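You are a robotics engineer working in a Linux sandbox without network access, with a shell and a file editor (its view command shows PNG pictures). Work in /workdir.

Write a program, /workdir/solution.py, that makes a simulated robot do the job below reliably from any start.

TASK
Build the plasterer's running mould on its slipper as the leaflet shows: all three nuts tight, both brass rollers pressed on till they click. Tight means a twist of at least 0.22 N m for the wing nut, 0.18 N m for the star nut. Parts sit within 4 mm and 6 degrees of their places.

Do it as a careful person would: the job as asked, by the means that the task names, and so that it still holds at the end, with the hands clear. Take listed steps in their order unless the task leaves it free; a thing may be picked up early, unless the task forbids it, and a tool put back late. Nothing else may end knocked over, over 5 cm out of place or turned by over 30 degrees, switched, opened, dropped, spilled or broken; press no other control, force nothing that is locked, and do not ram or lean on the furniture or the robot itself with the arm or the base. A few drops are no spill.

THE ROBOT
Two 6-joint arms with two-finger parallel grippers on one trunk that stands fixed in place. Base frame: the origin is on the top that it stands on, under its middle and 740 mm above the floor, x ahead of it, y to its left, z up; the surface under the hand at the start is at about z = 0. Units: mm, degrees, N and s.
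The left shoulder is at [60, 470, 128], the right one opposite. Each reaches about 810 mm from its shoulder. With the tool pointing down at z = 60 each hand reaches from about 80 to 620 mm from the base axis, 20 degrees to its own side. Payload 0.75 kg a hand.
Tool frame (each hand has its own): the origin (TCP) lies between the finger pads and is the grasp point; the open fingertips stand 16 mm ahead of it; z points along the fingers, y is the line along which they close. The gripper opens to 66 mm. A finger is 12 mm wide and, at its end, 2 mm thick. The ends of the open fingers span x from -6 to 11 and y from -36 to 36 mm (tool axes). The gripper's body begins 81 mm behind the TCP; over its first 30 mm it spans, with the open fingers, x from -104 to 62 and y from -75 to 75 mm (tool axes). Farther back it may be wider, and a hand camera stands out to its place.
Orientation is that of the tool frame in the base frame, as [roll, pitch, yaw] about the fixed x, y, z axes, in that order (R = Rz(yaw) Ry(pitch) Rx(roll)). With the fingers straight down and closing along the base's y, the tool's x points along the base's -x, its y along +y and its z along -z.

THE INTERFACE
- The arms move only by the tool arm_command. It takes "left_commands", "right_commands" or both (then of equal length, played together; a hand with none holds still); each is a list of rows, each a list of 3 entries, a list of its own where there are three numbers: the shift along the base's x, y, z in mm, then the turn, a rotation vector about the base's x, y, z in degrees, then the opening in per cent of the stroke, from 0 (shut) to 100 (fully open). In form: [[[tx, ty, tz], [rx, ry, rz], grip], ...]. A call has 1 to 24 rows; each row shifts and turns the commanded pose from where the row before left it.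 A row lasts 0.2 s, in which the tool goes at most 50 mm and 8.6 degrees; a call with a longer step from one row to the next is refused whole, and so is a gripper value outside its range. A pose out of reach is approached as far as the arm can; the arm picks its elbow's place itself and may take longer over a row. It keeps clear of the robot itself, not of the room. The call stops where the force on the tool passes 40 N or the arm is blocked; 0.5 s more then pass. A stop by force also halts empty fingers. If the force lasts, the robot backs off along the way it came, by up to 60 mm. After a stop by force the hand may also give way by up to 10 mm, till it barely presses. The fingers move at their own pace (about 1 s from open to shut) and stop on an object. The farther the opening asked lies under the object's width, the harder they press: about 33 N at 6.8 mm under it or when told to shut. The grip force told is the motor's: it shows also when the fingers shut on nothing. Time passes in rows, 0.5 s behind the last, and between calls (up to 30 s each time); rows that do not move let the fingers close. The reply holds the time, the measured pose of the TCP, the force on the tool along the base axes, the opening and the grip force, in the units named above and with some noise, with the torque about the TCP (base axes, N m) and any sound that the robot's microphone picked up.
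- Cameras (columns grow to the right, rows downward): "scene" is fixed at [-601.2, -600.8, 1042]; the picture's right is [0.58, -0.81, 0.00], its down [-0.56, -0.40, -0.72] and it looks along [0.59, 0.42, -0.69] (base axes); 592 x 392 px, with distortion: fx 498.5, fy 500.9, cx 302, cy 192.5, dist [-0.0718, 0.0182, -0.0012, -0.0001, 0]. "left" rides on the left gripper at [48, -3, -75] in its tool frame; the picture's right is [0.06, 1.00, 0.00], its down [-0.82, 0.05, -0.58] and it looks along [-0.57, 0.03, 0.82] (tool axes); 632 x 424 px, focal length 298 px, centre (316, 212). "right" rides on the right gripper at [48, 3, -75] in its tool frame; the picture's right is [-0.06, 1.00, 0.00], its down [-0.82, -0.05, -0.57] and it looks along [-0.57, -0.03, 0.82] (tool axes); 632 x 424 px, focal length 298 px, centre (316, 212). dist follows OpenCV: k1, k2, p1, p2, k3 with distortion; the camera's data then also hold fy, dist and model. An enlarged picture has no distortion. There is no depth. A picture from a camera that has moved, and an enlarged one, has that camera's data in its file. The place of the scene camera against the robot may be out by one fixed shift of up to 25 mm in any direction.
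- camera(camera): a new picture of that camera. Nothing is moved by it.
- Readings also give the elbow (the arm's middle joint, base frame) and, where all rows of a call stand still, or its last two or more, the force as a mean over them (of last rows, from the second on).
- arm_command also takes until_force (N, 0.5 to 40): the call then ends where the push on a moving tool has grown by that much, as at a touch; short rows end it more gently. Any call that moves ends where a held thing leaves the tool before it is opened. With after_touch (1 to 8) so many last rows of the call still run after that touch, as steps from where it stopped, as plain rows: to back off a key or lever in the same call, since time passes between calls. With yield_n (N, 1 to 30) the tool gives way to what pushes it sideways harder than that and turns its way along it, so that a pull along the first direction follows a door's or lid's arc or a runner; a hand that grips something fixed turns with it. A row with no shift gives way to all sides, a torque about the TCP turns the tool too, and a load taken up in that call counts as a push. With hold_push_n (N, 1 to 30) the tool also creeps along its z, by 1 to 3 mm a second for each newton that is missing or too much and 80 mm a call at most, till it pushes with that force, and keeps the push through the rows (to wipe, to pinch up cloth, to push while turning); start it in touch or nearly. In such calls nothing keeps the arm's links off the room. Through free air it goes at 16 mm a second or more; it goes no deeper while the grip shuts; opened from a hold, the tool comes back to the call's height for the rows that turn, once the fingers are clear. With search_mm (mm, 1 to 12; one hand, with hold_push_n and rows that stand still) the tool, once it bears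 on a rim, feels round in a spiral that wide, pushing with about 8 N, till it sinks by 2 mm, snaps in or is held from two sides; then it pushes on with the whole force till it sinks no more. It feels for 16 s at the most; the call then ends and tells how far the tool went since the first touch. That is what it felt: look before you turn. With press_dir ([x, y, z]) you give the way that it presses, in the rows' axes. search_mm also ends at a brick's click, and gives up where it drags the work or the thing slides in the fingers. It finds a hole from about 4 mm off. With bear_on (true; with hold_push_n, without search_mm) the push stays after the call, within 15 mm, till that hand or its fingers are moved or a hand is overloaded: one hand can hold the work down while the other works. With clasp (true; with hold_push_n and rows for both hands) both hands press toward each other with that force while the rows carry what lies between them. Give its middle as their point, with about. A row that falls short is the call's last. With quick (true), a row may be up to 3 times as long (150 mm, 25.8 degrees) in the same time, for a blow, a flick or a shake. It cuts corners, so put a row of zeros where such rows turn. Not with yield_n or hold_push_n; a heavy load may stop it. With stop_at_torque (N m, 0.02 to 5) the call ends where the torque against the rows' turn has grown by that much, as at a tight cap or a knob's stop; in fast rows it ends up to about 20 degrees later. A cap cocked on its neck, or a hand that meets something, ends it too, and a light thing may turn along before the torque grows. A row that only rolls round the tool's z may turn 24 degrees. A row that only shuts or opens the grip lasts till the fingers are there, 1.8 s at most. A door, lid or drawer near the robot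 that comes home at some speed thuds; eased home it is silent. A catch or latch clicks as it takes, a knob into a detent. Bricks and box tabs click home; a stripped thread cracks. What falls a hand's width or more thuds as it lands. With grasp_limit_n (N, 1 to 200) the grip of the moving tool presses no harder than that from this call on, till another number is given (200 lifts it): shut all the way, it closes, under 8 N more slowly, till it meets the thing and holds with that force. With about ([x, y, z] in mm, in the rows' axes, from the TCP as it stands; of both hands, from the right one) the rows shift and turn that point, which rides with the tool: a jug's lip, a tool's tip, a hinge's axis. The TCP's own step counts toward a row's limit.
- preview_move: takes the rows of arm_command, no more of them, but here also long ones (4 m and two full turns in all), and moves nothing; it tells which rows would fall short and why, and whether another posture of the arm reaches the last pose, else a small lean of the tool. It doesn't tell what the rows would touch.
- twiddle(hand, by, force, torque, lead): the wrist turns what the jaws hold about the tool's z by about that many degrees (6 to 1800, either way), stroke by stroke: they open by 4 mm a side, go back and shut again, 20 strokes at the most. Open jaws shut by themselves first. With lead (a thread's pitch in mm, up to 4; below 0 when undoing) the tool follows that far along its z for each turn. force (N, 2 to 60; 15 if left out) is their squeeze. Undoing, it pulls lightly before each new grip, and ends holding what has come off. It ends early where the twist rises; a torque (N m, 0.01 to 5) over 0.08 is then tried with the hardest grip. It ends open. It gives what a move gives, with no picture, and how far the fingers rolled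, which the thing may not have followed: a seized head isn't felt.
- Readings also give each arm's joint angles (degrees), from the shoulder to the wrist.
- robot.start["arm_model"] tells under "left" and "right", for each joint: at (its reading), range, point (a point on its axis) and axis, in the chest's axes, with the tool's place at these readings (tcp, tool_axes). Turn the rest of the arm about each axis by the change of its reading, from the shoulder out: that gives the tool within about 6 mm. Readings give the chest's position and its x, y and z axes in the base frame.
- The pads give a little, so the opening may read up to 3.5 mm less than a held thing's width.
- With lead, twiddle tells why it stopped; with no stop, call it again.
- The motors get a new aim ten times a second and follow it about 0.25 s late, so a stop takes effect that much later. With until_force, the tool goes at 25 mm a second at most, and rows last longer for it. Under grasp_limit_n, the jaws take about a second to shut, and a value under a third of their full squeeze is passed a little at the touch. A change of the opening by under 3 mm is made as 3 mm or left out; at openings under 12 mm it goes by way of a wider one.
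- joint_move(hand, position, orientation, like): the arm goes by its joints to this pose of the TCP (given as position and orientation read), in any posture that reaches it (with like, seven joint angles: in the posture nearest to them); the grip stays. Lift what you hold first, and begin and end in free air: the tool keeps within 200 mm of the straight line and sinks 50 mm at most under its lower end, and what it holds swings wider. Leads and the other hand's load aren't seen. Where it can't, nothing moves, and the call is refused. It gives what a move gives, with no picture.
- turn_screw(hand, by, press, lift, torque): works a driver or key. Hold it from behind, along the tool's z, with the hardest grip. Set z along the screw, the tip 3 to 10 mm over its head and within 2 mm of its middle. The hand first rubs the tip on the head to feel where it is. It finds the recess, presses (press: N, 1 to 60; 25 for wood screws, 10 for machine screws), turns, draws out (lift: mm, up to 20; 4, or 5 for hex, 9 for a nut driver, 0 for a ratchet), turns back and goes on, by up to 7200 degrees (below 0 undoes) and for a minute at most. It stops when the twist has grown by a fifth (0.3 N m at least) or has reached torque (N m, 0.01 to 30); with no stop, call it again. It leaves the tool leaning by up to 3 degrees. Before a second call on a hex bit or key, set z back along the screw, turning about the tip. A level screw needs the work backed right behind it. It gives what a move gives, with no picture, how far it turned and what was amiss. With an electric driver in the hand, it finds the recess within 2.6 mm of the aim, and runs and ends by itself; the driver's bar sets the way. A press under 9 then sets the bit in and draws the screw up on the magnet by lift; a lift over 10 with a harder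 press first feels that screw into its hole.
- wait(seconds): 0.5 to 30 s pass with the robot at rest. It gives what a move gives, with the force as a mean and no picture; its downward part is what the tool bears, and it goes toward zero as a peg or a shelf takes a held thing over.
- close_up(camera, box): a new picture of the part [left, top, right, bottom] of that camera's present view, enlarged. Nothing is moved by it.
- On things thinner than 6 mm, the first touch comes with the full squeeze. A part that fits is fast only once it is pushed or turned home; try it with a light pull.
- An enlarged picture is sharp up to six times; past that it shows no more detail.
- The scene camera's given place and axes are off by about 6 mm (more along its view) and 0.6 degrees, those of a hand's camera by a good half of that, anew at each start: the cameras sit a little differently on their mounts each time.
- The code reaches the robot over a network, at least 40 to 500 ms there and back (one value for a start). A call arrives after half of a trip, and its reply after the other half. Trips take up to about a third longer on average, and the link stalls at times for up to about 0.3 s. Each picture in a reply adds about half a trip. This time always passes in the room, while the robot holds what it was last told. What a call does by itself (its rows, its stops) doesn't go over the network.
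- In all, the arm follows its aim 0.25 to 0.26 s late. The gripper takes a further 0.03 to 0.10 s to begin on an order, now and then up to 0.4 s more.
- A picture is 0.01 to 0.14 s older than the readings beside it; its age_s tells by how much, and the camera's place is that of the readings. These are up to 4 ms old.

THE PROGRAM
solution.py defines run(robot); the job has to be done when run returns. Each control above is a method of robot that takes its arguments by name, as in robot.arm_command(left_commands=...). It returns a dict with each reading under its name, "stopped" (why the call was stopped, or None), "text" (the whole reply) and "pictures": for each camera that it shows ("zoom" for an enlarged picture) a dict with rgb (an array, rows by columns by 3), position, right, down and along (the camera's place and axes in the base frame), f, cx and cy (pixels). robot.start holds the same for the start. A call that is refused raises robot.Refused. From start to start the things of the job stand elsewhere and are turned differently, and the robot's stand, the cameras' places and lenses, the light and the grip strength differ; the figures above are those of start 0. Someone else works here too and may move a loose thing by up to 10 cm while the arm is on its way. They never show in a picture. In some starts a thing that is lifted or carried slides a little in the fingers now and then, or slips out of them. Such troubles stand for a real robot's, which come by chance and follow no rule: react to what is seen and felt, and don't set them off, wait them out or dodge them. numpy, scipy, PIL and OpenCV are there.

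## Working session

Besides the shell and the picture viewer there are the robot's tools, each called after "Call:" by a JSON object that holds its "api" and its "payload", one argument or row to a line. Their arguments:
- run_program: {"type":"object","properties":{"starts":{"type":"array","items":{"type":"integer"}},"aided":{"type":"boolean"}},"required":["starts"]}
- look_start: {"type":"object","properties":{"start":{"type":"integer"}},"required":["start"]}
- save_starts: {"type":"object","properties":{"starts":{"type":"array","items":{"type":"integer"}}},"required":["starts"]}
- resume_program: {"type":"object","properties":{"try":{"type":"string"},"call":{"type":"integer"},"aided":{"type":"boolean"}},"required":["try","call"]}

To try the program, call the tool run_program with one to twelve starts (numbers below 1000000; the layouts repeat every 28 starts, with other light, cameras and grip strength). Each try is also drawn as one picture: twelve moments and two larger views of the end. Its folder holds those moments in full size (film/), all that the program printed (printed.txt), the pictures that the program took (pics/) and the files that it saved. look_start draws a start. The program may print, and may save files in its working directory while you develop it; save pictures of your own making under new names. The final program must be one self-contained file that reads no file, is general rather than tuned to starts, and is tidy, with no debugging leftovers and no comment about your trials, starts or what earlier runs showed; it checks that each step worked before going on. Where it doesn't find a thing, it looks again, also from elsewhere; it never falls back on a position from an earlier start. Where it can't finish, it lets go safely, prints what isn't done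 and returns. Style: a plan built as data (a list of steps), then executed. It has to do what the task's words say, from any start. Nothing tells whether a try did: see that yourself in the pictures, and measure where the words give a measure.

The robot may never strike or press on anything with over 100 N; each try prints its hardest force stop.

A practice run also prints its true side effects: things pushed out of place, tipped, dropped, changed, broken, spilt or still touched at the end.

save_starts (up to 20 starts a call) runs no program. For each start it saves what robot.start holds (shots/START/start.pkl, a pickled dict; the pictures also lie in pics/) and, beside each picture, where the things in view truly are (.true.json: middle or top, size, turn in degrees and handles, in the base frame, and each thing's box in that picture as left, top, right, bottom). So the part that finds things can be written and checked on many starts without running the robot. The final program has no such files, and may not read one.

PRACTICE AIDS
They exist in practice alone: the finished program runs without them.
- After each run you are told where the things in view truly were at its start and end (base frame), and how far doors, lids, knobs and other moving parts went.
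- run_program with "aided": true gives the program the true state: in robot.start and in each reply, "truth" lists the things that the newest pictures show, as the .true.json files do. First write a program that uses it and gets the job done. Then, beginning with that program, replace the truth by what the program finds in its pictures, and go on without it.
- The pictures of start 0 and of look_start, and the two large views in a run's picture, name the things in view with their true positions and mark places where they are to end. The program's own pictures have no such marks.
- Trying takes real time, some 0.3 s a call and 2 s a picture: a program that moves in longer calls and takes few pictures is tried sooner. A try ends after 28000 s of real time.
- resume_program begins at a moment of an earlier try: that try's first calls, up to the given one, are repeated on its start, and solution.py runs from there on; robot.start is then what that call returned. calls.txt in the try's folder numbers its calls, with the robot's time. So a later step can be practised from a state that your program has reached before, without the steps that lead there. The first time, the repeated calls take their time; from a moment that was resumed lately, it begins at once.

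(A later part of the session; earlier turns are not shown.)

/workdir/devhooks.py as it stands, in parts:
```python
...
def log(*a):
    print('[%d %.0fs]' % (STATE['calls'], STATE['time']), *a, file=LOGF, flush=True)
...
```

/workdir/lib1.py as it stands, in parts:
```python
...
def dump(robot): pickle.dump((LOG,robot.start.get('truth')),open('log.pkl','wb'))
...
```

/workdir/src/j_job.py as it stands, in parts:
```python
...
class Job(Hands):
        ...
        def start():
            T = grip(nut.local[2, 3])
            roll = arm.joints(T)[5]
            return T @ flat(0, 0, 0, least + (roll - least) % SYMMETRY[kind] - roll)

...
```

```bash
cd /workdir && cat src/a_geom.py src/c_sight.py src/d_belief.py
```

```text
from collections import namedtuple
from itertools import groupby, product
from operator import itemgetter

import cv2
import numpy as np
from scipy.linalg import block_diag
from scipy.spatial.transform import Rotation

X, Y, Z = np.eye(3)
first = itemgetter(0)


# ---------------------------------------------------------------- geometry

def turn(vector):
    """Rotation matrix of a rotation vector in degrees."""
    return cv2.Rodrigues(np.radians(np.array(vector, float)))[0]


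def turn_of(matrix):
    """Rotation vector in degrees of a rotation matrix."""
    return Rotation.from_matrix(matrix).as_rotvec(degrees=True)


def pose(place=(0, 0, 0), axes=None):
    T = np.eye(4)
    T[:3, 3] = place
    if axes is not None:
        T[:3, :3] = axes
    return T


def flat(x, y, z=0.0, heading=0.0):
    """An upright pose."""
    return pose((x, y, z), turn(Z * heading))


def inv(T):
    return pose(-T[:3, :3].T @ T[:3, 3], T[:3, :3].T)


def at(T, points):
    return np.asarray(points, float) @ T[:3, :3].T + T[:3, 3]


def moved(T, shift):
    return pose(T[:3, 3] + shift, T[:3, :3])


def nudge(step):
    """The pose of six numbers: a shift in mm and a turn in degrees."""
    return pose(step[:3], turn(step[3:]))


def step_of(T):
    return np.r_[T[:3, 3], turn_of(T[:3, :3])]


def blend(A, B, share):
    return pose(A[:3, 3] + share * (B[:3, 3] - A[:3, 3]),
                turn(share * turn_of(B[:3, :3] @ A[:3, :3].T)) @ A[:3, :3])


def norm(v):
    return float(np.linalg.norm(v))


def unit(v):
    return v / np.maximum(np.linalg.norm(v, axis=-1, keepdims=True), 1e-9)


def wrap(angle, period=360.0):
    return (angle + period / 2) % period - period / 2


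def bearing(v):
    return float(np.degrees(np.arctan2(v[1], v[0])))


def heading_of(T):
    return bearing(T[:3, 1]) - 90


def tilt_of(T):
    return float(np.degrees(np.arccos(np.clip(T[2, 2], -1, 1))))


def downward(heading, lean=0.0, roll=0.0):
    """Tool axes with the fingers down and the camera looking along the heading.
    A positive lean swings the fingertips back, towards the camera's side."""
    return turn(Z * heading) @ turn(X * roll) @ turn(Y * (lean + 180))


def twists(T):
    """Base-frame twists (about the origin, in radians) of the six small steps of a frame."""
    R = T[:3, :3]
    G = np.zeros((6, 6))
    G[:3, :3] = R
    G[3:, 3:] = np.radians(R)
    G[:3, 3:] = np.cross(T[:3, 3], G[3:, 3:].T).T
    return G


# ---------------------------------------------------------------- the arms' kinematics

UPPER_ARM = np.array([60.0, 0.0, 300.0])
FOREARM, HAND_LENGTH = 300.0, 199.7
JOINT_LOW = np.array([-76.4, -98.0, 20.0, -170.0, 8.0, -171.0])
JOINT_HIGH = np.array([76.4, 66.0, 174.0, 170.0, 123.0, 171.0])


def forward(shoulder, q):
    """The tool's pose, and each joint's point and axis."""
    R1 = turn(Z * q[0])
    elbow = shoulder + R1 @ turn(Y * q[1]) @ UPPER_ARM
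    R3 = R1 @ turn(Y * (q[1] + q[2] - 90))
    wrist = elbow + R3[:, 0] * FOREARM
    R5 = R3 @ turn(X * q[3]) @ turn(Y * q[4])
    T = pose(wrist + R5[:, 0] * HAND_LENGTH, R5 @ turn(X * q[5]) @ turn(Y * 90))
    points = np.array([shoulder, shoulder, elbow, wrist, wrist, wrist])
    axes = np.array([Z, R1[:, 1], R1[:, 1], R3[:, 0], R5[:, 1], R5[:, 0]])
    return T, points, axes


def inverse(shoulder, T):
    """The joint angles of a tool pose; out of reach, the arm is stretched towards it."""
    w = T[:3, 3] - T[:3, 2] * HAND_LENGTH - shoulder
    swing, far, upper = bearing(w), norm(w), norm(UPPER_ARM)
    inner = np.degrees(np.arccos(np.clip((upper ** 2 + far ** 2 - FOREARM ** 2) / (2 * upper * far), -1, 1)))
    bend = np.degrees(np.arccos(np.clip((far ** 2 - upper ** 2 - FOREARM ** 2) / (2 * upper * FOREARM), -1, 1)))
    crank = bearing(UPPER_ARM[[2, 0]])
    lift, elbow = bearing((w[2], norm(w[:2]))) - inner - crank, bend + crank
    M = (turn(Z * swing) @ turn(Y * (lift + elbow - 90))).T @ T[:3, :3] @ turn(Y * -90)
    pitch = np.degrees(np.arccos(np.clip(M[0, 0], -1, 1)))
    return np.array([swing, lift, elbow, bearing((-M[2, 0], M[1, 0])), pitch, bearing((M[0, 2], M[0, 1]))])


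def joint_room(q):
    """Degrees left to the nearest joint limit."""
    return float(min((q - JOINT_LOW).min(), (JOINT_HIGH - q).min()))


# ---------------------------------------------------------------- seeing

class Picture:
    """A picture with its lens. The camera's axes are right, down and along."""

    def __init__(self, data):
        self.rgb = np.ascontiguousarray(data["rgb"])
        self.f = float(data["f"])
        self.centre = np.array([data["cx"], data["cy"]], float) - 0.5
        self.size = np.array(self.rgb.shape[1::-1])
        axes = Rotation.from_matrix(np.array([data["right"], data["down"], data["along"]]).T).as_matrix()
        self.told = pose(data["position"], axes)
        self.smooth = cv2.GaussianBlur(self.rgb.astype(np.float32), (0, 0), 0.6)

    def project(self, camera, points):
        p = at(inv(camera), points)
        return self.centre + self.f * p[..., :2] / np.maximum(p[..., 2:], 1.0), p[..., 2]

    def rays(self, camera, pixels):
        """Base-frame rays, each one unit deep."""
        d = (np.asarray(pixels, float) - self.centre) / self.f
        return np.concatenate([d, np.ones_like(d[..., :1])], -1) @ camera[:3, :3].T

    def on_level(self, camera, pixels, z):
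        rays = self.rays(camera, pixels)
        return camera[:3, 3] + rays * ((z - camera[2, 3]) / np.minimum(rays[..., 2:], -1e-3))

    def holds(self, pixels, margin=0):
        return ((pixels >= margin) & (pixels <= self.size - 1 - margin)).all(-1)


def sample(image, pixels):
    pixels = pixels.astype(np.float32)
    return cv2.remap(image, pixels[..., 0], pixels[..., 1], cv2.INTER_LINEAR, borderMode=cv2.BORDER_REPLICATE)


def cast(bodies, eye, rays):
    """What each ray meets first among (solids, pose) bodies: depth, body, stuff and face normal."""
    depth = np.full(len(rays), np.inf)
    which = np.full(len(rays), -1)
    stuff = np.full(len(rays), BENCH)
    normal = np.tile(Z, (len(rays), 1))
    for k, (solids, T) in enumerate(bodies):
        local, start = rays @ T[:3, :3], at(inv(T), eye)
        directions = unit(local)
        for solid in solids if len(rays) else ():
            away = solid.middle - start
            slack = away @ away - solid.radius ** 2
            near = np.flatnonzero(directions @ away > np.sqrt(slack)) if slack > 0 else np.arange(len(rays))
            if len(near):
                t, face = solid.hit(start, local[near])
                nearer = t < depth[near] - 1e-4
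                near = near[nearer]
                depth[near], which[near], stuff[near] = t[nearer], k, solid.stuff
                normal[near] = solid.normals[face[nearer]] @ T[:3, :3].T
    return depth, which, stuff, normal


class Outline:
    """Points on the edges that a body should show among others, with the stuffs on their near and far sides."""

    def __init__(self, picture, camera, body, others, spacing=4.0):
        eye, found, (solids, T) = camera[:3, 3], [np.zeros((0, 6))], body
        start = at(inv(T), eye)
        for solid in solids:
            front = (solid.normals @ start > solid.offsets)[solid.faces]
            shown = (front[:, 0] != front[:, 1]) | (front[:, 0] & solid.creased)
            edges = np.flatnonzero(front[:, 0] & (solid.faces[:, 0] < 2) if solid.sharp == LIDS else shown)
            if solid.sharp == BLUNT or not len(edges):
                continue
            ends = at(T, solid.corners)[solid.ends[edges]]
            pixels, depth = picture.project(camera, ends)
            length = np.minimum(np.linalg.norm(pixels[:, 1] - pixels[:, 0], axis=1), 1500) * (depth.max(1) > 15)
            counts = np.diff(np.r_[0, np.floor(np.cumsum(length) / spacing + 0.5)]).astype(int)
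            e = np.repeat(np.arange(len(edges)), counts)
            share = (np.arange(len(e)) - np.repeat(np.cumsum(counts) - counts, counts) + 0.5) / counts[e]
            along = ends[e, 1] - ends[e, 0]
            found.append(np.c_[ends[e, 0] + share[:, None] * along, unit(along)])
        found = np.vstack(found)
        found = found[at(inv(camera), found[:, :3])[:, 2] > 15]
        found = found[picture.holds(picture.project(camera, found[:, :3])[0], 4)]
        points, n = found[:, :3], len(found)
        pixels, depth = picture.project(camera, points)
        tangent = unit(picture.project(camera, points + 0.1 * found[:, 3:6])[0] - pixels)
        across = tangent[:, ::-1] * (1, -1)
        probes = pixels + np.array([0, -0.7, 0.7, -2.5, 2.5, -5, 5])[:, None, None] * across
        far, _, stuff, normal = (a.reshape(7, n, *a.shape[1:]) for a in
                                 cast([body] + others, eye, picture.rays(camera, probes.reshape(-1, 2))))
        plain = (stuff[1] == stuff[3]) & (stuff[2] == stuff[4])
        same = (stuff[1] == stuff[2]) & (((normal[1] * normal[2]).sum(1) > 0.6) | np.isin(stuff[1], (BLACK, BRASS, ROBOT)))
        keep = (far[0] > depth - 0.6) & plain & ~same & ((stuff != ROBOT).all(0) | (solids[0].stuff == ROBOT))
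        swap = (far[2] < far[1])[keep, None]
        self.points, self.pixels, self.depth = points[keep], pixels[keep], depth[keep]
        self.across = np.where(swap, -across[keep], across[keep])
        self.stuff = np.where(swap, stuff[2:0:-1, keep].T, stuff[1:3, keep].T)


# Typical log(red / green), log(blue / green) and log brightness of each stuff.
TINTS = np.array([[0.17, -0.38, 5.1], [0.52, -0.43, 4.5], [0.3, -0.4, 4.9], [0.03, -0.05, 4.8], [0.03, -0.05, 4.5],
                  [-0.2, -0.22, 4.5], [0.35, -1.1, 4.7], [0.05, -0.03, 3.4], [0.2, -0.2, 3.2], [0.05, -0.1, 2.8],
                  [0.04, -0.1, 5.3], [0.03, -0.05, 4.8]])
SURE_SHADE = np.isin(np.arange(len(TINTS)), (BLACK, HOLE, ROBOT))


def tints(rgb):
    logs = np.log(rgb + 8.0)
    return np.stack([logs[..., 0] - logs[..., 1], logs[..., 2] - logs[..., 1], np.log(rgb.mean(-1) + 12.0)], -1)


def edge_merit(near, far, stuff):
    """How well the tints on both sides of an edge (points by trials by 3) suit the stuffs there; 0 to 1.
    A thing's own tint with its shadow beyond suits as well, and steel may mirror any colour."""
    change, expected = far - near, TINTS[stuff[:, 1]] - TINTS[stuff[:, 0]]
    shaded = SURE_SHADE[stuff].any(1)
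    colour = expected[:, :2] * ~shaded[:, None]
    size = np.linalg.norm(colour, axis=1)
    hue = (change[..., :2] * unit(colour)[:, None]).sum(-1) / np.clip(0.36 * size, 0.07, 0.2)[:, None]
    shade = np.where(shaded[:, None], change[..., 2] * np.sign(expected[:, 2:]) / 0.6, np.abs(change[..., 2]) / 0.3)
    share = np.where(size > 0.12, 0.65, 0.0)[:, None]
    likeness = np.exp(-((near[..., :2] - TINTS[stuff[:, :1], :2]) ** 2).sum(-1) / 0.06) * ~shaded[:, None]
    shadow = likeness * np.tanh(-change[..., 2] / 0.4)
    mirror = 0.6 * (stuff[:, :1] == STEEL) * np.tanh(np.abs(change[..., 2]) / 0.5)
    return np.maximum(np.maximum(share * np.tanh(hue) + (1 - share) * np.tanh(shade), shadow), mirror)


def edge_profiles(picture, outline, reach):
    """Merit and steepness at half-pixel steps across each outline point."""
    steps = np.arange(-2 * reach - 5, 2 * reach + 6) / 2
    spots = outline.pixels[:, None] + steps[None, :, None] * outline.across[:, None]
    along = (outline.across[:, ::-1] * (1, -1))[:, None]
    rgb = sum(sample(picture.smooth, spots + k * along) for k in (-1.2, 0, 1.2)) / 3
    tint, colour = tints(rgb), rgb - rgb.mean(2, keepdims=True)
    near, far = np.dstack([tint[:, :-10, :2], tint[:, 2:-8, 2]]), np.dstack([tint[:, 10:, :2], tint[:, 8:-2, 2]])
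    slopes = np.dstack([rgb[:, 6:-4] - rgb[:, 4:-6], colour[:, 8:-2] - colour[:, 2:-8]])
    return steps[5:-5], edge_merit(near, far, outline.stuff) * picture.holds(spots[:, 5:-5], 1), np.linalg.norm(slopes, axis=2)


def find_edges(picture, outline, reach):
    """How far across each outline point its edge lies, in pixels, and how clear that edge is."""
    steps, merit, steep = edge_profiles(picture, outline, reach)
    peak = (steep[:, 1:-1] >= steep[:, :-2]) & (steep[:, 1:-1] > steep[:, 2:])
    rating = merit[:, 1:-1] * peak * np.tanh(steep[:, 1:-1] / 12) * (steep[:, 1:-1] / steep.max(1, keepdims=True).clip(1)) ** 0.3
    best = (rating * (1 - 0.4 * (steps[1:-1] / reach) ** 2)).argmax(1)
    rows = np.arange(len(best))
    a, b, c = (steep[rows, best + k] for k in range(3))
    return steps[best + 1] + 0.25 * (a - c) / np.minimum(a - 2 * b + c, -1e-6).clip(None, -np.abs(a - c) / 2), rating[rows, best]


def pixel_rows(picture, camera, points):
    """How each point's column and row change with each base-frame twist of its body."""
    p = at(inv(camera), points)
    g = (np.eye(3)[:2] - (p[:, :2] / p[:, 2:])[:, :, None] * Z) * (picture.f / p[:, 2, None, None]) @ camera[:3, :3].T
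    return np.concatenate([g, np.cross(points[:, None], g)], 2)


def edge_rows(picture, camera, points, across):
    return np.einsum("ni,nij->nj", across, pixel_rows(picture, camera, points))


def seek(picture, outline, spread, rng, tries=1500):
    """The best match of an outline whose pixels move by spread @ z, for z of unit variance: an annealed search."""
    chosen = rng.permutation(len(outline.pixels))[:220]
    pixels, across, stuff = outline.pixels[chosen, None], outline.across[chosen, None], outline.stuff[chosen]
    _, sizes, ways = np.linalg.svd(spread[chosen].reshape(2 * len(chosen), -1), full_matrices=False)
    sizes = sizes / np.sqrt(len(chosen))
    ways, sizes = ways[sizes > 0.3][:9], sizes[sizes > 0.3][:9]
    if not len(sizes):
        return np.zeros(spread.shape[2])
    basis = spread[chosen] @ ways.T
    z = rng.normal(size=(2 * tries, len(sizes))) * 1.15
    z[0] = 0
    gaps = np.geomspace(max(sizes[0] / 3.5, 2.0), 1.3, 6)
    for gap in gaps:
        tint = tints(cv2.GaussianBlur(picture.smooth, (0, 0), 0.45 * gap))
        spots = pixels + (basis @ z.T).transpose(0, 2, 1)
        merit = edge_merit(sample(tint, spots - gap * across), sample(tint, spots + gap * across), stuff)
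        score = np.where(picture.holds(spots), merit, 0.3).mean(0) - 0.004 * (z ** 2).sum(1)
        best = z[np.argsort(-score)[:tries // 25]]
        jitter = np.minimum(0.8 * gap / sizes, 0.7) * rng.uniform(0.15, 1, (tries, 1))
        z = np.vstack([best, best[rng.integers(len(best), size=tries)] + rng.normal(size=(tries, len(sizes))) * jitter])
    return best[0] @ ways


Match = namedtuple("Match", "step weight pull quality count")


def match(picture, camera, body, others, spread, rng):
    """Fit a body to a picture's edges, by a step from its pose that has the covariance spread beforehand.
    Gives that step, the information (weight and pull) that the edges hold about it, and the share of them that was seen."""
    solids, T = body
    step, root, prior = np.zeros(6), np.linalg.cholesky(spread), np.linalg.inv(spread)

    def outline(spacing):
        return Outline(picture, camera, (solids, T @ nudge(step)), others, spacing)

    edges = outline(6.0)
    if len(edges.points) < 8:
        return None
    scale = picture.f / np.median(edges.depth)
    spacing = np.clip(len(edges.points) / 40, 2.5, 12)
    for share in (1.0, 0.3):
        swing = pixel_rows(picture, camera, edges.points) @ twists(T @ nudge(step)) @ root * share
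        if len(swing) >= 8 and np.sqrt((swing ** 2).sum((1, 2)).mean()) > 2.0:
            step = step + share * root @ seek(picture, edges, swing, rng)
            edges = outline(spacing)
    blur = np.hypot(0.45, 0.12 * scale)
    for reach in (7, 5, 4, 3.5):
        edges = outline(spacing)
        if len(edges.points) < 12:
            return None
        offsets, clear = find_edges(picture, edges, int(np.ceil(reach * blur)))
        rows = edge_rows(picture, camera, edges.points, edges.across) @ twists(T @ nudge(step))
        change = np.zeros(6)
        for width in (0.7 * reach, 0.5 * reach, 0.4 * reach):
            misses = (offsets - rows @ change) / blur
            weights = clear / (1 + (misses / width) ** 2) ** 2 / blur ** 2 * min(1, 40 / len(rows))
            weight = rows.T @ (rows * weights[:, None])
            change = np.linalg.solve(weight + prior, rows.T @ (weights * offsets) - prior @ step)
        step = step + change
    telling = np.where((edges.stuff[:, 0] == edges.stuff[:, 1]) | (edges.stuff == GLINT).any(1), 0.3, 1.0)
    quality = float(np.average((clear > 0.25) & (np.abs(misses) < 2), weights=telling))
    return Match(step, weight, (weight + prior) @ step, quality, telling.sum())


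# ---------------------------------------------------------------- what is known

class Belief:
    """One Gaussian estimate of the arms' errors, the cameras' mounts and the things' poses."""

    def __init__(self):
        self.cov, self.members = np.zeros((0, 0)), []

    def enrol(self, member, spreads):
        self.members.append(member)
        self.cov = block_diag(self.cov, np.diag(np.square(spreads)))
        return slice(len(self.cov) - len(spreads), len(self.cov))

    def between(self, body, frame):
        """How the unknowns move a body against a frame, as steps in the body's own axes."""
        return np.linalg.solve(twists(body.pose), body.rows() - (0 if frame is None else frame.rows()))

    def spread(self, body, frame, play=(0.12, 0.12, 0.12, 0.06, 0.06, 0.06)):
        rows = self.between(body, frame)
        return rows @ self.cov @ rows.T + np.diag(np.square(play))

    def learn(self, body, frame, spread, found):
        """Take in a match of the body against the frame, in rounds, since the step may be a large one."""
        rows = self.between(body, frame)
        play = spread - rows @ self.cov @ rows.T
        step = (spread - play) @ np.linalg.solve(np.eye(6) + found.weight @ spread, found.pull)
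        wanted = inv(frame.pose) @ body.pose @ nudge(step)
        miss = step + play @ np.linalg.solve(np.eye(6) + found.weight @ spread, found.pull)
        for _ in range(3):
            change = self.cov @ rows.T @ np.linalg.solve(rows @ self.cov @ rows.T + play, miss)
            for member in self.members:
                member.correct(change[member.slots])
            rows, miss = self.between(body, frame), step_of(inv(body.pose) @ frame.pose @ wanted)
        lever = self.cov @ rows.T
        self.cov -= lever @ np.linalg.solve(np.eye(6) + found.weight @ (rows @ lever + play), found.weight) @ lever.T
        self.cov = (self.cov + self.cov.T) / 2


class Body:
    """Solids that rest on the bench (no parent), on another body or in a hand."""

    def __init__(self, belief, name, solids):
        self.belief, self.name, self.solids = belief, name, solids
        self.parent, self.local, self.placed = None, np.eye(4), False
        self.looks, self.upset = 0, False
        self.slots = belief.enrol(self, np.zeros(6))

    @property
    def known(self):
        return self.placed and getattr(self.parent, "known", True)

    @property
    def pose(self):
        return self.local if self.parent is None else self.parent.pose @ self.local

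    @property
    def shape(self):
        return self.solids, self.pose

    def rows(self):
        rows = np.zeros((6, len(self.belief.cov))) if self.parent is None else self.parent.rows()
        rows[:, self.slots] += twists(self.pose)
        return rows

    def correct(self, step):
        """Go by a screw motion, and leave the doubt about the pose as it was for the parent."""
        change = pose(turn(step[3:] / 2) @ step[:3], turn(step[3:]))
        self.local = self.local @ change
        carry, cov = np.linalg.solve(twists(change), twists(np.eye(4))), self.belief.cov
        cov[self.slots] = carry @ cov[self.slots]
        cov[:, self.slots] = cov[:, self.slots] @ carry.T

    def put(self, parent, T, spreads, frame=None):
        """Start afresh from this pose, unsure by the spreads along and about a frame's axes."""
        self.parent, self.placed = parent, True
        self.local = T if parent is None else inv(parent.pose) @ T
        self.belief.cov[self.slots] = self.belief.cov[:, self.slots] = 0
        self.loosen(spreads, frame)

    def lose(self):
        """Keep its pose only as a hint of where to look for it."""
        self.put(None, self.pose, np.zeros(6))
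        self.placed = False

    def doubt(self, spreads, frame=None):
        """The covariance, in its own axes, of spreads along and about a frame's axes."""
        root = np.diag(np.array(spreads, float))
        if frame is not None:
            root = np.linalg.solve(twists(self.pose), twists(frame) @ root)
        return root @ root.T

    def loosen(self, spreads, frame=None):
        self.belief.cov[self.slots, self.slots] += self.doubt(spreads, frame)
        self.looks = 0
```

```bash
cd /workdir && cat > wrapit.py <<'EOF'
import ast,glob,io,tokenize,sys
LIM=120
def breaks(src):
    """per line: list of (col, depth, prio, align)"""
    out={};stack=[];prev=None
    for t in tokenize.generate_tokens(io.StringIO(src).readline):
        if t.type in (tokenize.NL,tokenize.NEWLINE,tokenize.COMMENT,tokenize.INDENT,tokenize.DEDENT): continue
        if stack and prev and prev.end[0]==t.start[0]:
            pr=None
            if t.string=='for': pr=0
            elif t.string in('if','else'): pr=1
            elif prev.string==',': pr=1.5
            elif t.string=='or': pr=1.6
            elif t.string=='and': pr=2
            elif t.string in '+-' and t.start[1]>prev.end[1] and prev.type!=tokenize.OP or t.string in '+-' and prev.string in ')]' and t.start[1]>prev.end[1]: pr=3
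            elif t.string in('*','/','@','|','&') and t.start[1]>prev.end[1] and prev.string!=',': pr=4
            if pr is not None and t.string not in ')]}': out.setdefault(t.start[0],[]).append((t.start[1],len(stack),pr,stack[-1]))
        if t.type==tokenize.OP and t.string in '([{': stack.append(t.end[1])
        elif t.type==tokenize.OP and t.string in ')]}': stack.pop()
        prev=t
    return out
for f in sorted(glob.glob('src/*.py')):
    src=open(f).read();tree=ast.dump(ast.parse(src));skip=set()
    while True:
        L=src.split('\n');B=breaks(src)
        todo=[k for k,l in enumerate(L) if len(l)>LIM and not l.strip().startswith('log(') and l not in skip]
        if not todo: break
        k=todo[0];l=L[k];c=[b for b in B.get(k+1,[]) if len(l[:b[0]].rstrip())<=LIM and b[3]+len(l)-b[0]<=LIM and b[0]>b[3]+12]
        if not c or min(b[1] for b in c)>min(b[1] for b in B[k+1])+0 and min(b[1] for b in c)>1: skip.add(l);print(f,k+1,len(l));print(l);continue
        b=min(c,key=lambda b:(b[1],b[2],abs(b[0]-min(len(l)*.7,100)) if b[2] else b[0]))
        L[k:k+1]=[l[:b[0]].rstrip(),' '*b[3]+l[b[0]:]];src='\n'.join(L)
        if '-v' in sys.argv: print('>>'+L[k][2:]+'\n>>'+L[k+1][2:])
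    assert ast.dump(ast.parse(src))==tree
    if '-w' in sys.argv: open(f,'w').write(src)
EOF
python3 wrapit.py -v
```

```text
>>  solids = [post(0, 0, (0, 80), 48, ROBOT, sides=12, sharp=BLUNT),
>>            post(-8, 0, (80, 700), 28, ROBOT, sides=8, sharp=BLUNT)]
>>              gap[close[near]] = np.minimum(gap[close[near]],
>>                                            np.where(planes > 0, np.maximum(planes, boxed[near]), planes))
>>      same = (stuff[1] == stuff[2]) & (((normal[1] * normal[2]).sum(1) > 0.6)
>>                                       | np.isin(stuff[1], (BLACK, BRASS, ROBOT)))
>>  return steps[5:-5], edge_merit(near, far, outline.stuff) * picture.holds(spots[:, 5:-5],
>>                                                                           1), np.linalg.norm(slopes, axis=2)
>>  rating = merit[:, 1:-1] * peak * np.tanh(steep[:, 1:-1] / 12) * (steep[:, 1:-1]
>>                                                                   / steep.max(1, keepdims=True).clip(1)) ** 0.3
>>  return steps[best + 1] + 0.25 * (a - c) / np.minimum(a - 2 * b + c,
>>                                                       -1e-6).clip(None, -np.abs(a - c) / 2), rating[rows, best]
src/c_sight.py 195 124
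    Gives that step, the information (weight and pull) that the edges hold about it, and the share of them that was seen."""
>>              excess = max(np.linalg.norm(steps[:, :3], axis=1).max() / pace,
>>                           np.linalg.norm(steps[:, 3:], axis=1).max() / 8.3)
>>      reply = self.send([(B[:3, 3] - A[:3, 3], turn_of(B[:3, :3] @ A[:3, :3].T)) for A, B in zip(poses, poses[1:])],
>>                        **options)
src/f_cell.py 78 129
        With a slack it is also looked for that much farther off. A load shows the same each time, so it is learnt only twice."""
src/f_cell.py 111 122
        """Take a picture, enlarged round the points if given, and fit the things in it: the sure and plain ones first."""
>>          return thing in slacks, -len(Outline(picture, arm.camera.pose, thing.shape,
>>                                               self.backdrop(arm, thing), 12).points)
>>      walls = min(BOUNDS_AHEAD - groups[1][:, 0].max(), BOUNDS_ASIDE - np.abs(groups[1][:, 1]).max(),
>>                  ELBOW_ASIDE - np.abs(elbow).max())
src/f_cell.py 174 123
                least = np.minimum(margin, np.minimum(ends[0] if a is start else margin, ends[1] if b is goal else margin))
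src/f_cell.py 177 135
                if clear(start, a, np.minimum(ends[0], margin)) and clear(b, goal, np.minimum(ends[1], margin)) and clear(a, b, least):
>>          via = np.clip((a + b) / 2 + self.rng.normal(size=6) * (15, 15, 20, 25, 25, 25) - (0, 12, 0, 0, 0, 0),
>>                        JOINT_LOW, JOINT_HIGH)
>>      poses = [forward(arm.shoulder, a)[0]
>>               for a in (*np.linspace(arm.aim, via, 3), *np.linspace(via, back, 4)[1:], aim)]
>>                  for axes, cost in ((downward(heading, slope - 55), 0.0),
>>                                     (downward(heading + 180, 125 - slope), 0.3)):
>>  "stock": [90 * X, -90 * X], "template": [90 * X, -81 * X], "brace": [94 * Y, -94 * Y, -90 * X],
>>                                                        "wing nut": [90 * Y, 114 * Y, 42 * X],
>>LL, CORNERS = 3.0, {kind: spread_out(np.vstack([SKINS[kind]] + [solid.corners for solid in SHAPES[kind]]), 80)
>>                    for kind in LOOKS}
src/f_scout.py 81 123
    """From -1 to 1: how much darker than its rim a hole looks that a small thing turns to a camera; 0 if it turns none."""
src/f_scout.py 126 125
        cells = np.stack(np.meshgrid(*(np.arange(*ends, CELL) + CELL / 2 for ends in WORKSPACE.T), [0.0], indexing="ij"), -1)
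src/f_scout.py 133 122
        """The poses in which a thing rests at some (x, y, heading, lie). A washer may sit on a peg or lean against it."""
>>      T[:, :3, :3] = Rotation.from_rotvec(places[:, 2:3] * Z,
>>                                          degrees=True).as_matrix() @ LIES[kind][places[:, 3].astype(int)]
>>              T[leans, :3, :3] = Rotation.from_rotvec(np.cross(Z, unit(away[leans])) * tilt[:, None],
>>                                                      degrees=True).as_matrix()
src/f_scout.py 152 139
                T[leans, :3, 3] += unit(away[leans]) * (nearest - far[leans, None]).clip(0) + np.outer(11.25 * np.sin(np.radians(tilt)), Z)
>>      tint, explained = tints(picture.smooth[1::stride, 1::stride]).reshape(-1, 3), np.isin(ALIKE[stuff],
>>                                                                                            looks) | robot
>>          within, round_it = ((p.clip(0, picture.size - 3) / stride).astype(int) @ (1, grid.shape[1])
>>                              for p in (pixels, halo))
>>          offsets = Rotation.from_rotvec(np.outer(headings, Z),
>>                                         degrees=True).apply(rng.choice(points @ axes.T, len(chosen)))
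>>          for score, place, T in sorted(zip(scores.max(1), places, self.stances(thing, places)),
>>                                        key=lambda entry: -entry[0]):
>>              like = any(other[3] == lie and norm(T[:3, 3] - U[:3, 3]) < size / 4
>>                         and abs(wrap(place[2] - other[2], period)) < 35
src/f_scout.py 221 127
        """Note a thing as resting somewhere near this pose, in its holder if it has one; it may be propped up by some play."""
>>          hint = block_diag((np.eye(3) - np.outer(ray, ray)) / (2 + size / 25) ** 2,
>>                            np.outer(up, up) / (15 if size < 60 else 7) ** 2)
>>          found, spread = self.cell.measure(picture, arm, thing, hint=hint / narrow ** 2, more=thing.parent.solids
>>                                            if thing.parent else ())
src/f_scout.py 254 123
        """Look for a thing in a picture and note it if it is clearly there. Gives the (score, pose) that looked likely."""
>>                  quality -= max(borrowed(picture, arm.camera.pose, (thing.solids, U), self.cell.backdrop(arm, thing))
>>                                 - 0.15, 0)
>>          turned = [np.degrees(norm((V - U)[:3, 2])) if kind in SYMMETRY else norm(turn_of(V[:3, :3].T @ U[:3, :3]))
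>>                    for _, _, V, *_ in tried]
>>                  hints += [(score * self.odds(thing)[near].sum(), T[:3, 3])
>>                            for (score, T), near in zip(likely, nearness)
>>          poses = [(arm, self.view(arm, *view))
>>                   for arm in cell.arms for view in cell.rng.uniform(*VIEW_RANGE, (30, 5))]
>>          arm, T = max(poses, key=lambda view: odds @ self.shown(*view, view[0].view)
>>                       * (0.8 if cell.parked(view[0]) else 1))
>>          if hand.load is None and cell.go_and_see(hand, spread_out(points, 12), distance,
>>                                                   liking=lambda ray: -abs(ray @ here - 0.6)):
>>  return [Grip(cost + (lean / 35) ** 2 + abs(skew) / 20 + abs(roll) / 8,
>>               pinch(spot(heading, lean), heading + skew, lean, roll),
>>               pinch(spot(heading, lean), heading, lean, stays * roll), width,
>>               np.array([0, 0, 0, abs(roll), 0, abs(skew)]) / 2)
src/g_hands.py 51 150
    + [grip for height, cost, rolls in ((5.6, 0.5, (-8, 0, 8)), (5.6, 2.0, (-24, -16, 16, 24)), (3.3, 0.5, (-24, -16, 16, 24)), (3.3, 1.5, (-32, 32)))
>>  "wing nut": grips(3.0, 15, ACROSS, LEANS) + grips(3.5, 15, ACROSS, STEEP, rolls=TILTS)
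>>                                                        + grips((0, 0, 16), 41, (0, 180), LEANS, 0.5)
>>  + [grip for y in (-15.5, 15.5)
>>     for grip in grips((0, y, 17), 3.6, (90, 270), STEEP, 1.5, (-40, -20, 0, 20, 40), (-15, 0, 15))],
>>  + grips((0, 0, 24), 31, ALL_ROUND, (-28, -20, -14, -8, 8, 14, 20, 28), 4.0,
>>          rolls=(-30, -16, -10, -5, 5, 10, 16, 30), shy=6),
src/g_hands.py 62 131
    + grips(9.0, 24, ALL_ROUND, STRETCHED, 1.0) + [grip for height, cost, shy in ((10.0, 3.0, 5), (11.0, 6.0, 8), (11.0, 10.0, 11))
>>  "template": [((11, 2, 125), 30, ALONG_X, 0), ((-42.5, -10.75, 138), 25, ALONG_X, 0),
>>               ((11, 2, 124.75), 2.5, ALONG_Z, 1),
src/g_hands.py 91 124
    + [((0, 0, 7), 15, [(heading, 0) for heading in ACROSS], 0)] + [((0, y, 17), 3.6, ALONG_X, 1.5) for y in (-15.5, 15.5)],
>>  return sorted((grip._replace(cost=grip.cost + cost) for grip, cost in zip(RIGHTING[kind], costs) if cost < np.inf),
>>                key=first)
src/g_hands.py 124 125
    """The shift for each mm of height by which a hand comes to a pose and leaves it. Near the robot, it follows its lean."""
>>          kept = [([solid for solid in solids if at(T, solid.corners)[:, 2].max() > level + 2], T)
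>>                  for solids, T in bodies]
src/g_hands.py 182 125
        """How ill a tool pose suits an arm; infinite where it is out of reach. Poses like those that failed count as ill."""
>>      return failed + 1.0 / joint_room(q) + 0.3 * (q[3] / 60) ** 2 + (max(50 - q[2], 0)
>>                                                                      / 30) ** 2 + 0.2 * (q[5] / 170) ** 2
>>          if attempt == 2 or not self.cell.go_and_see(arm, at(thing.pose, SKINS[thing.name][::20]),
>>                                                      170, liking=lambda ray: -ray @ here):
>>      if self.crowding(arm, thing.pose @ local, max(opening - 4, 0), thing,
>>                       self.footing(thing, thing.pose)) == np.inf:
>>          return min(self.ending(arm, T, arm.clamp, arm.load, self.footing(arm.load, goal)),
>>                     50) + min(self.strain(arm, T), 50) / 100
>>              depth = cast(obstacles + [(arm.fingers.solids, near), (thing.solids, near @ thing.local)],
>>                           eye, unit(target - eye))[0]
src/g_hands.py 408 125
        """Bring the load to one of the goals, on a thing or on the bench, and let go of it there; gives its pose on that."""
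>>          arm.settle(self.tool_for(arm, moved(goal(entry + 3), aside)), 0.6 if entry > rise
>>                     else 1.0, at(thing.local, mouth))
>>              self.let_go(arm, parent, goal(), (0.4, 0.4, 1.5, 0.5, 0.5, 1.5) if entry > rise
>>                          else (1, 1, 0.1, 0.1, 0.1, 2))
src/g_hands.py 459 123
        """The hand's ways of drawing a corner of the shut fingertips along some points at a washer: (cost, tool poses)."""
>>      ways = [(grip, [pose(point) @ grip.pose for point in points])
>>              for grip in grips(0, 0, headings, (-52, -45, -38, 38, 45, 52))]
>>      return [(4 * grip.cost + sum(self.strain(arm, T) + self.crowding(arm, T, 0, washer, level) for T in path), path)
>>              for grip, path in ways]
>>              ways += [(cost + abs(skew) / 10 - 2 * ray[0] + (20 / max(arm.spare(arm.joints(path[0]), 0), 1)),
>>                        path, end)
src/g_hands.py 497 121
                         for cost, path in self.strokes(arm, washer, points, (heading + skew - 90, heading + skew + 90))]
>>      turns = [start + ray * far for ray in rays
>>               for far in (7, 14, 24) if gap(start, start + ray * far) > min(gap(start, start), 11.5) - 0.3]
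>>      ways = [(via, via + ray * far)
>>              for via in turns if gap(via, via) > 12 for ray in rays[::2] for far in (10, 25, 40)]
>>      ways.sort(key=lambda way: (norm(way[0] - start) + norm(way[1] - way[0])) / 6
>>                - min(gap(way[1], way[1]), 32) - way[1][0] / 8)
>>YS_ON = {"stock": WayOn(18.0, (0, 0, -18), 4.0), "brace": WayOn(31.0, (0, -41, 0), 4.0),
>>         "washer": WayOn(19.0, (0, 0, 0), 10.0),
src/j_job.py 49 137
        """Where to put a thing down for this arm: in its holder, on the work, which both arms reach, or on the bench; (parent, pose)."""
>>      spots = [spot for spot in spots
>>               if not any(norm((body.pose - spot[1])[:3, 3]) < 20 for body in self.cell.things)]
src/j_job.py 82 124
                     for heading in range(0, period, {"brace": 180, "stock": 360, "template": 360}.get(things[0].name, 30))}
src/j_job.py 91 122
        """Bring one of some things that are hard to get at into the open: upright, or else so that it can be stood up."""
>>              elif self.move_to([arm], [thing], None, poses,
>>                                limit) or thing.name == "washer" and self.drag(arm, thing, poses):
>>      moves = {a: self.best_move(arm, thing, laid(kind, spot, turn(Z * a) @ lie), goals, 1.5 * FAIR)
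>>               for a in range(0, 360, 30)}
>>      return [laid(kind, spot, turn(Z * a) @ lie @ turn(Z * spin))
>>              for a, move in moves.items() if move and move.cost < least + 2
>>              if self.pass_on(arm, things, goals, limit) or self.open_up(things + self.neighbours(things, within),
>>                                                                         limit):
>>      rooms = {roll: self.cell.room(arm, [np.r_[q[:5], roll]], obstacles, opening, within=10)
>>               for roll in range(-168, 169, 3)}
>>          return slipper.pose @ pose(np.r_[nut.local[:2, 3], height + thread.height],
>>                                     downward(heading_of(nut.local) + thread.ahead))
>>                         for spot in self.free_spots(thing, arm)[:4] for a in ALL_ROUND[::2]])
>>                 for share in (1, 0.7, 0.4, 0)]
```

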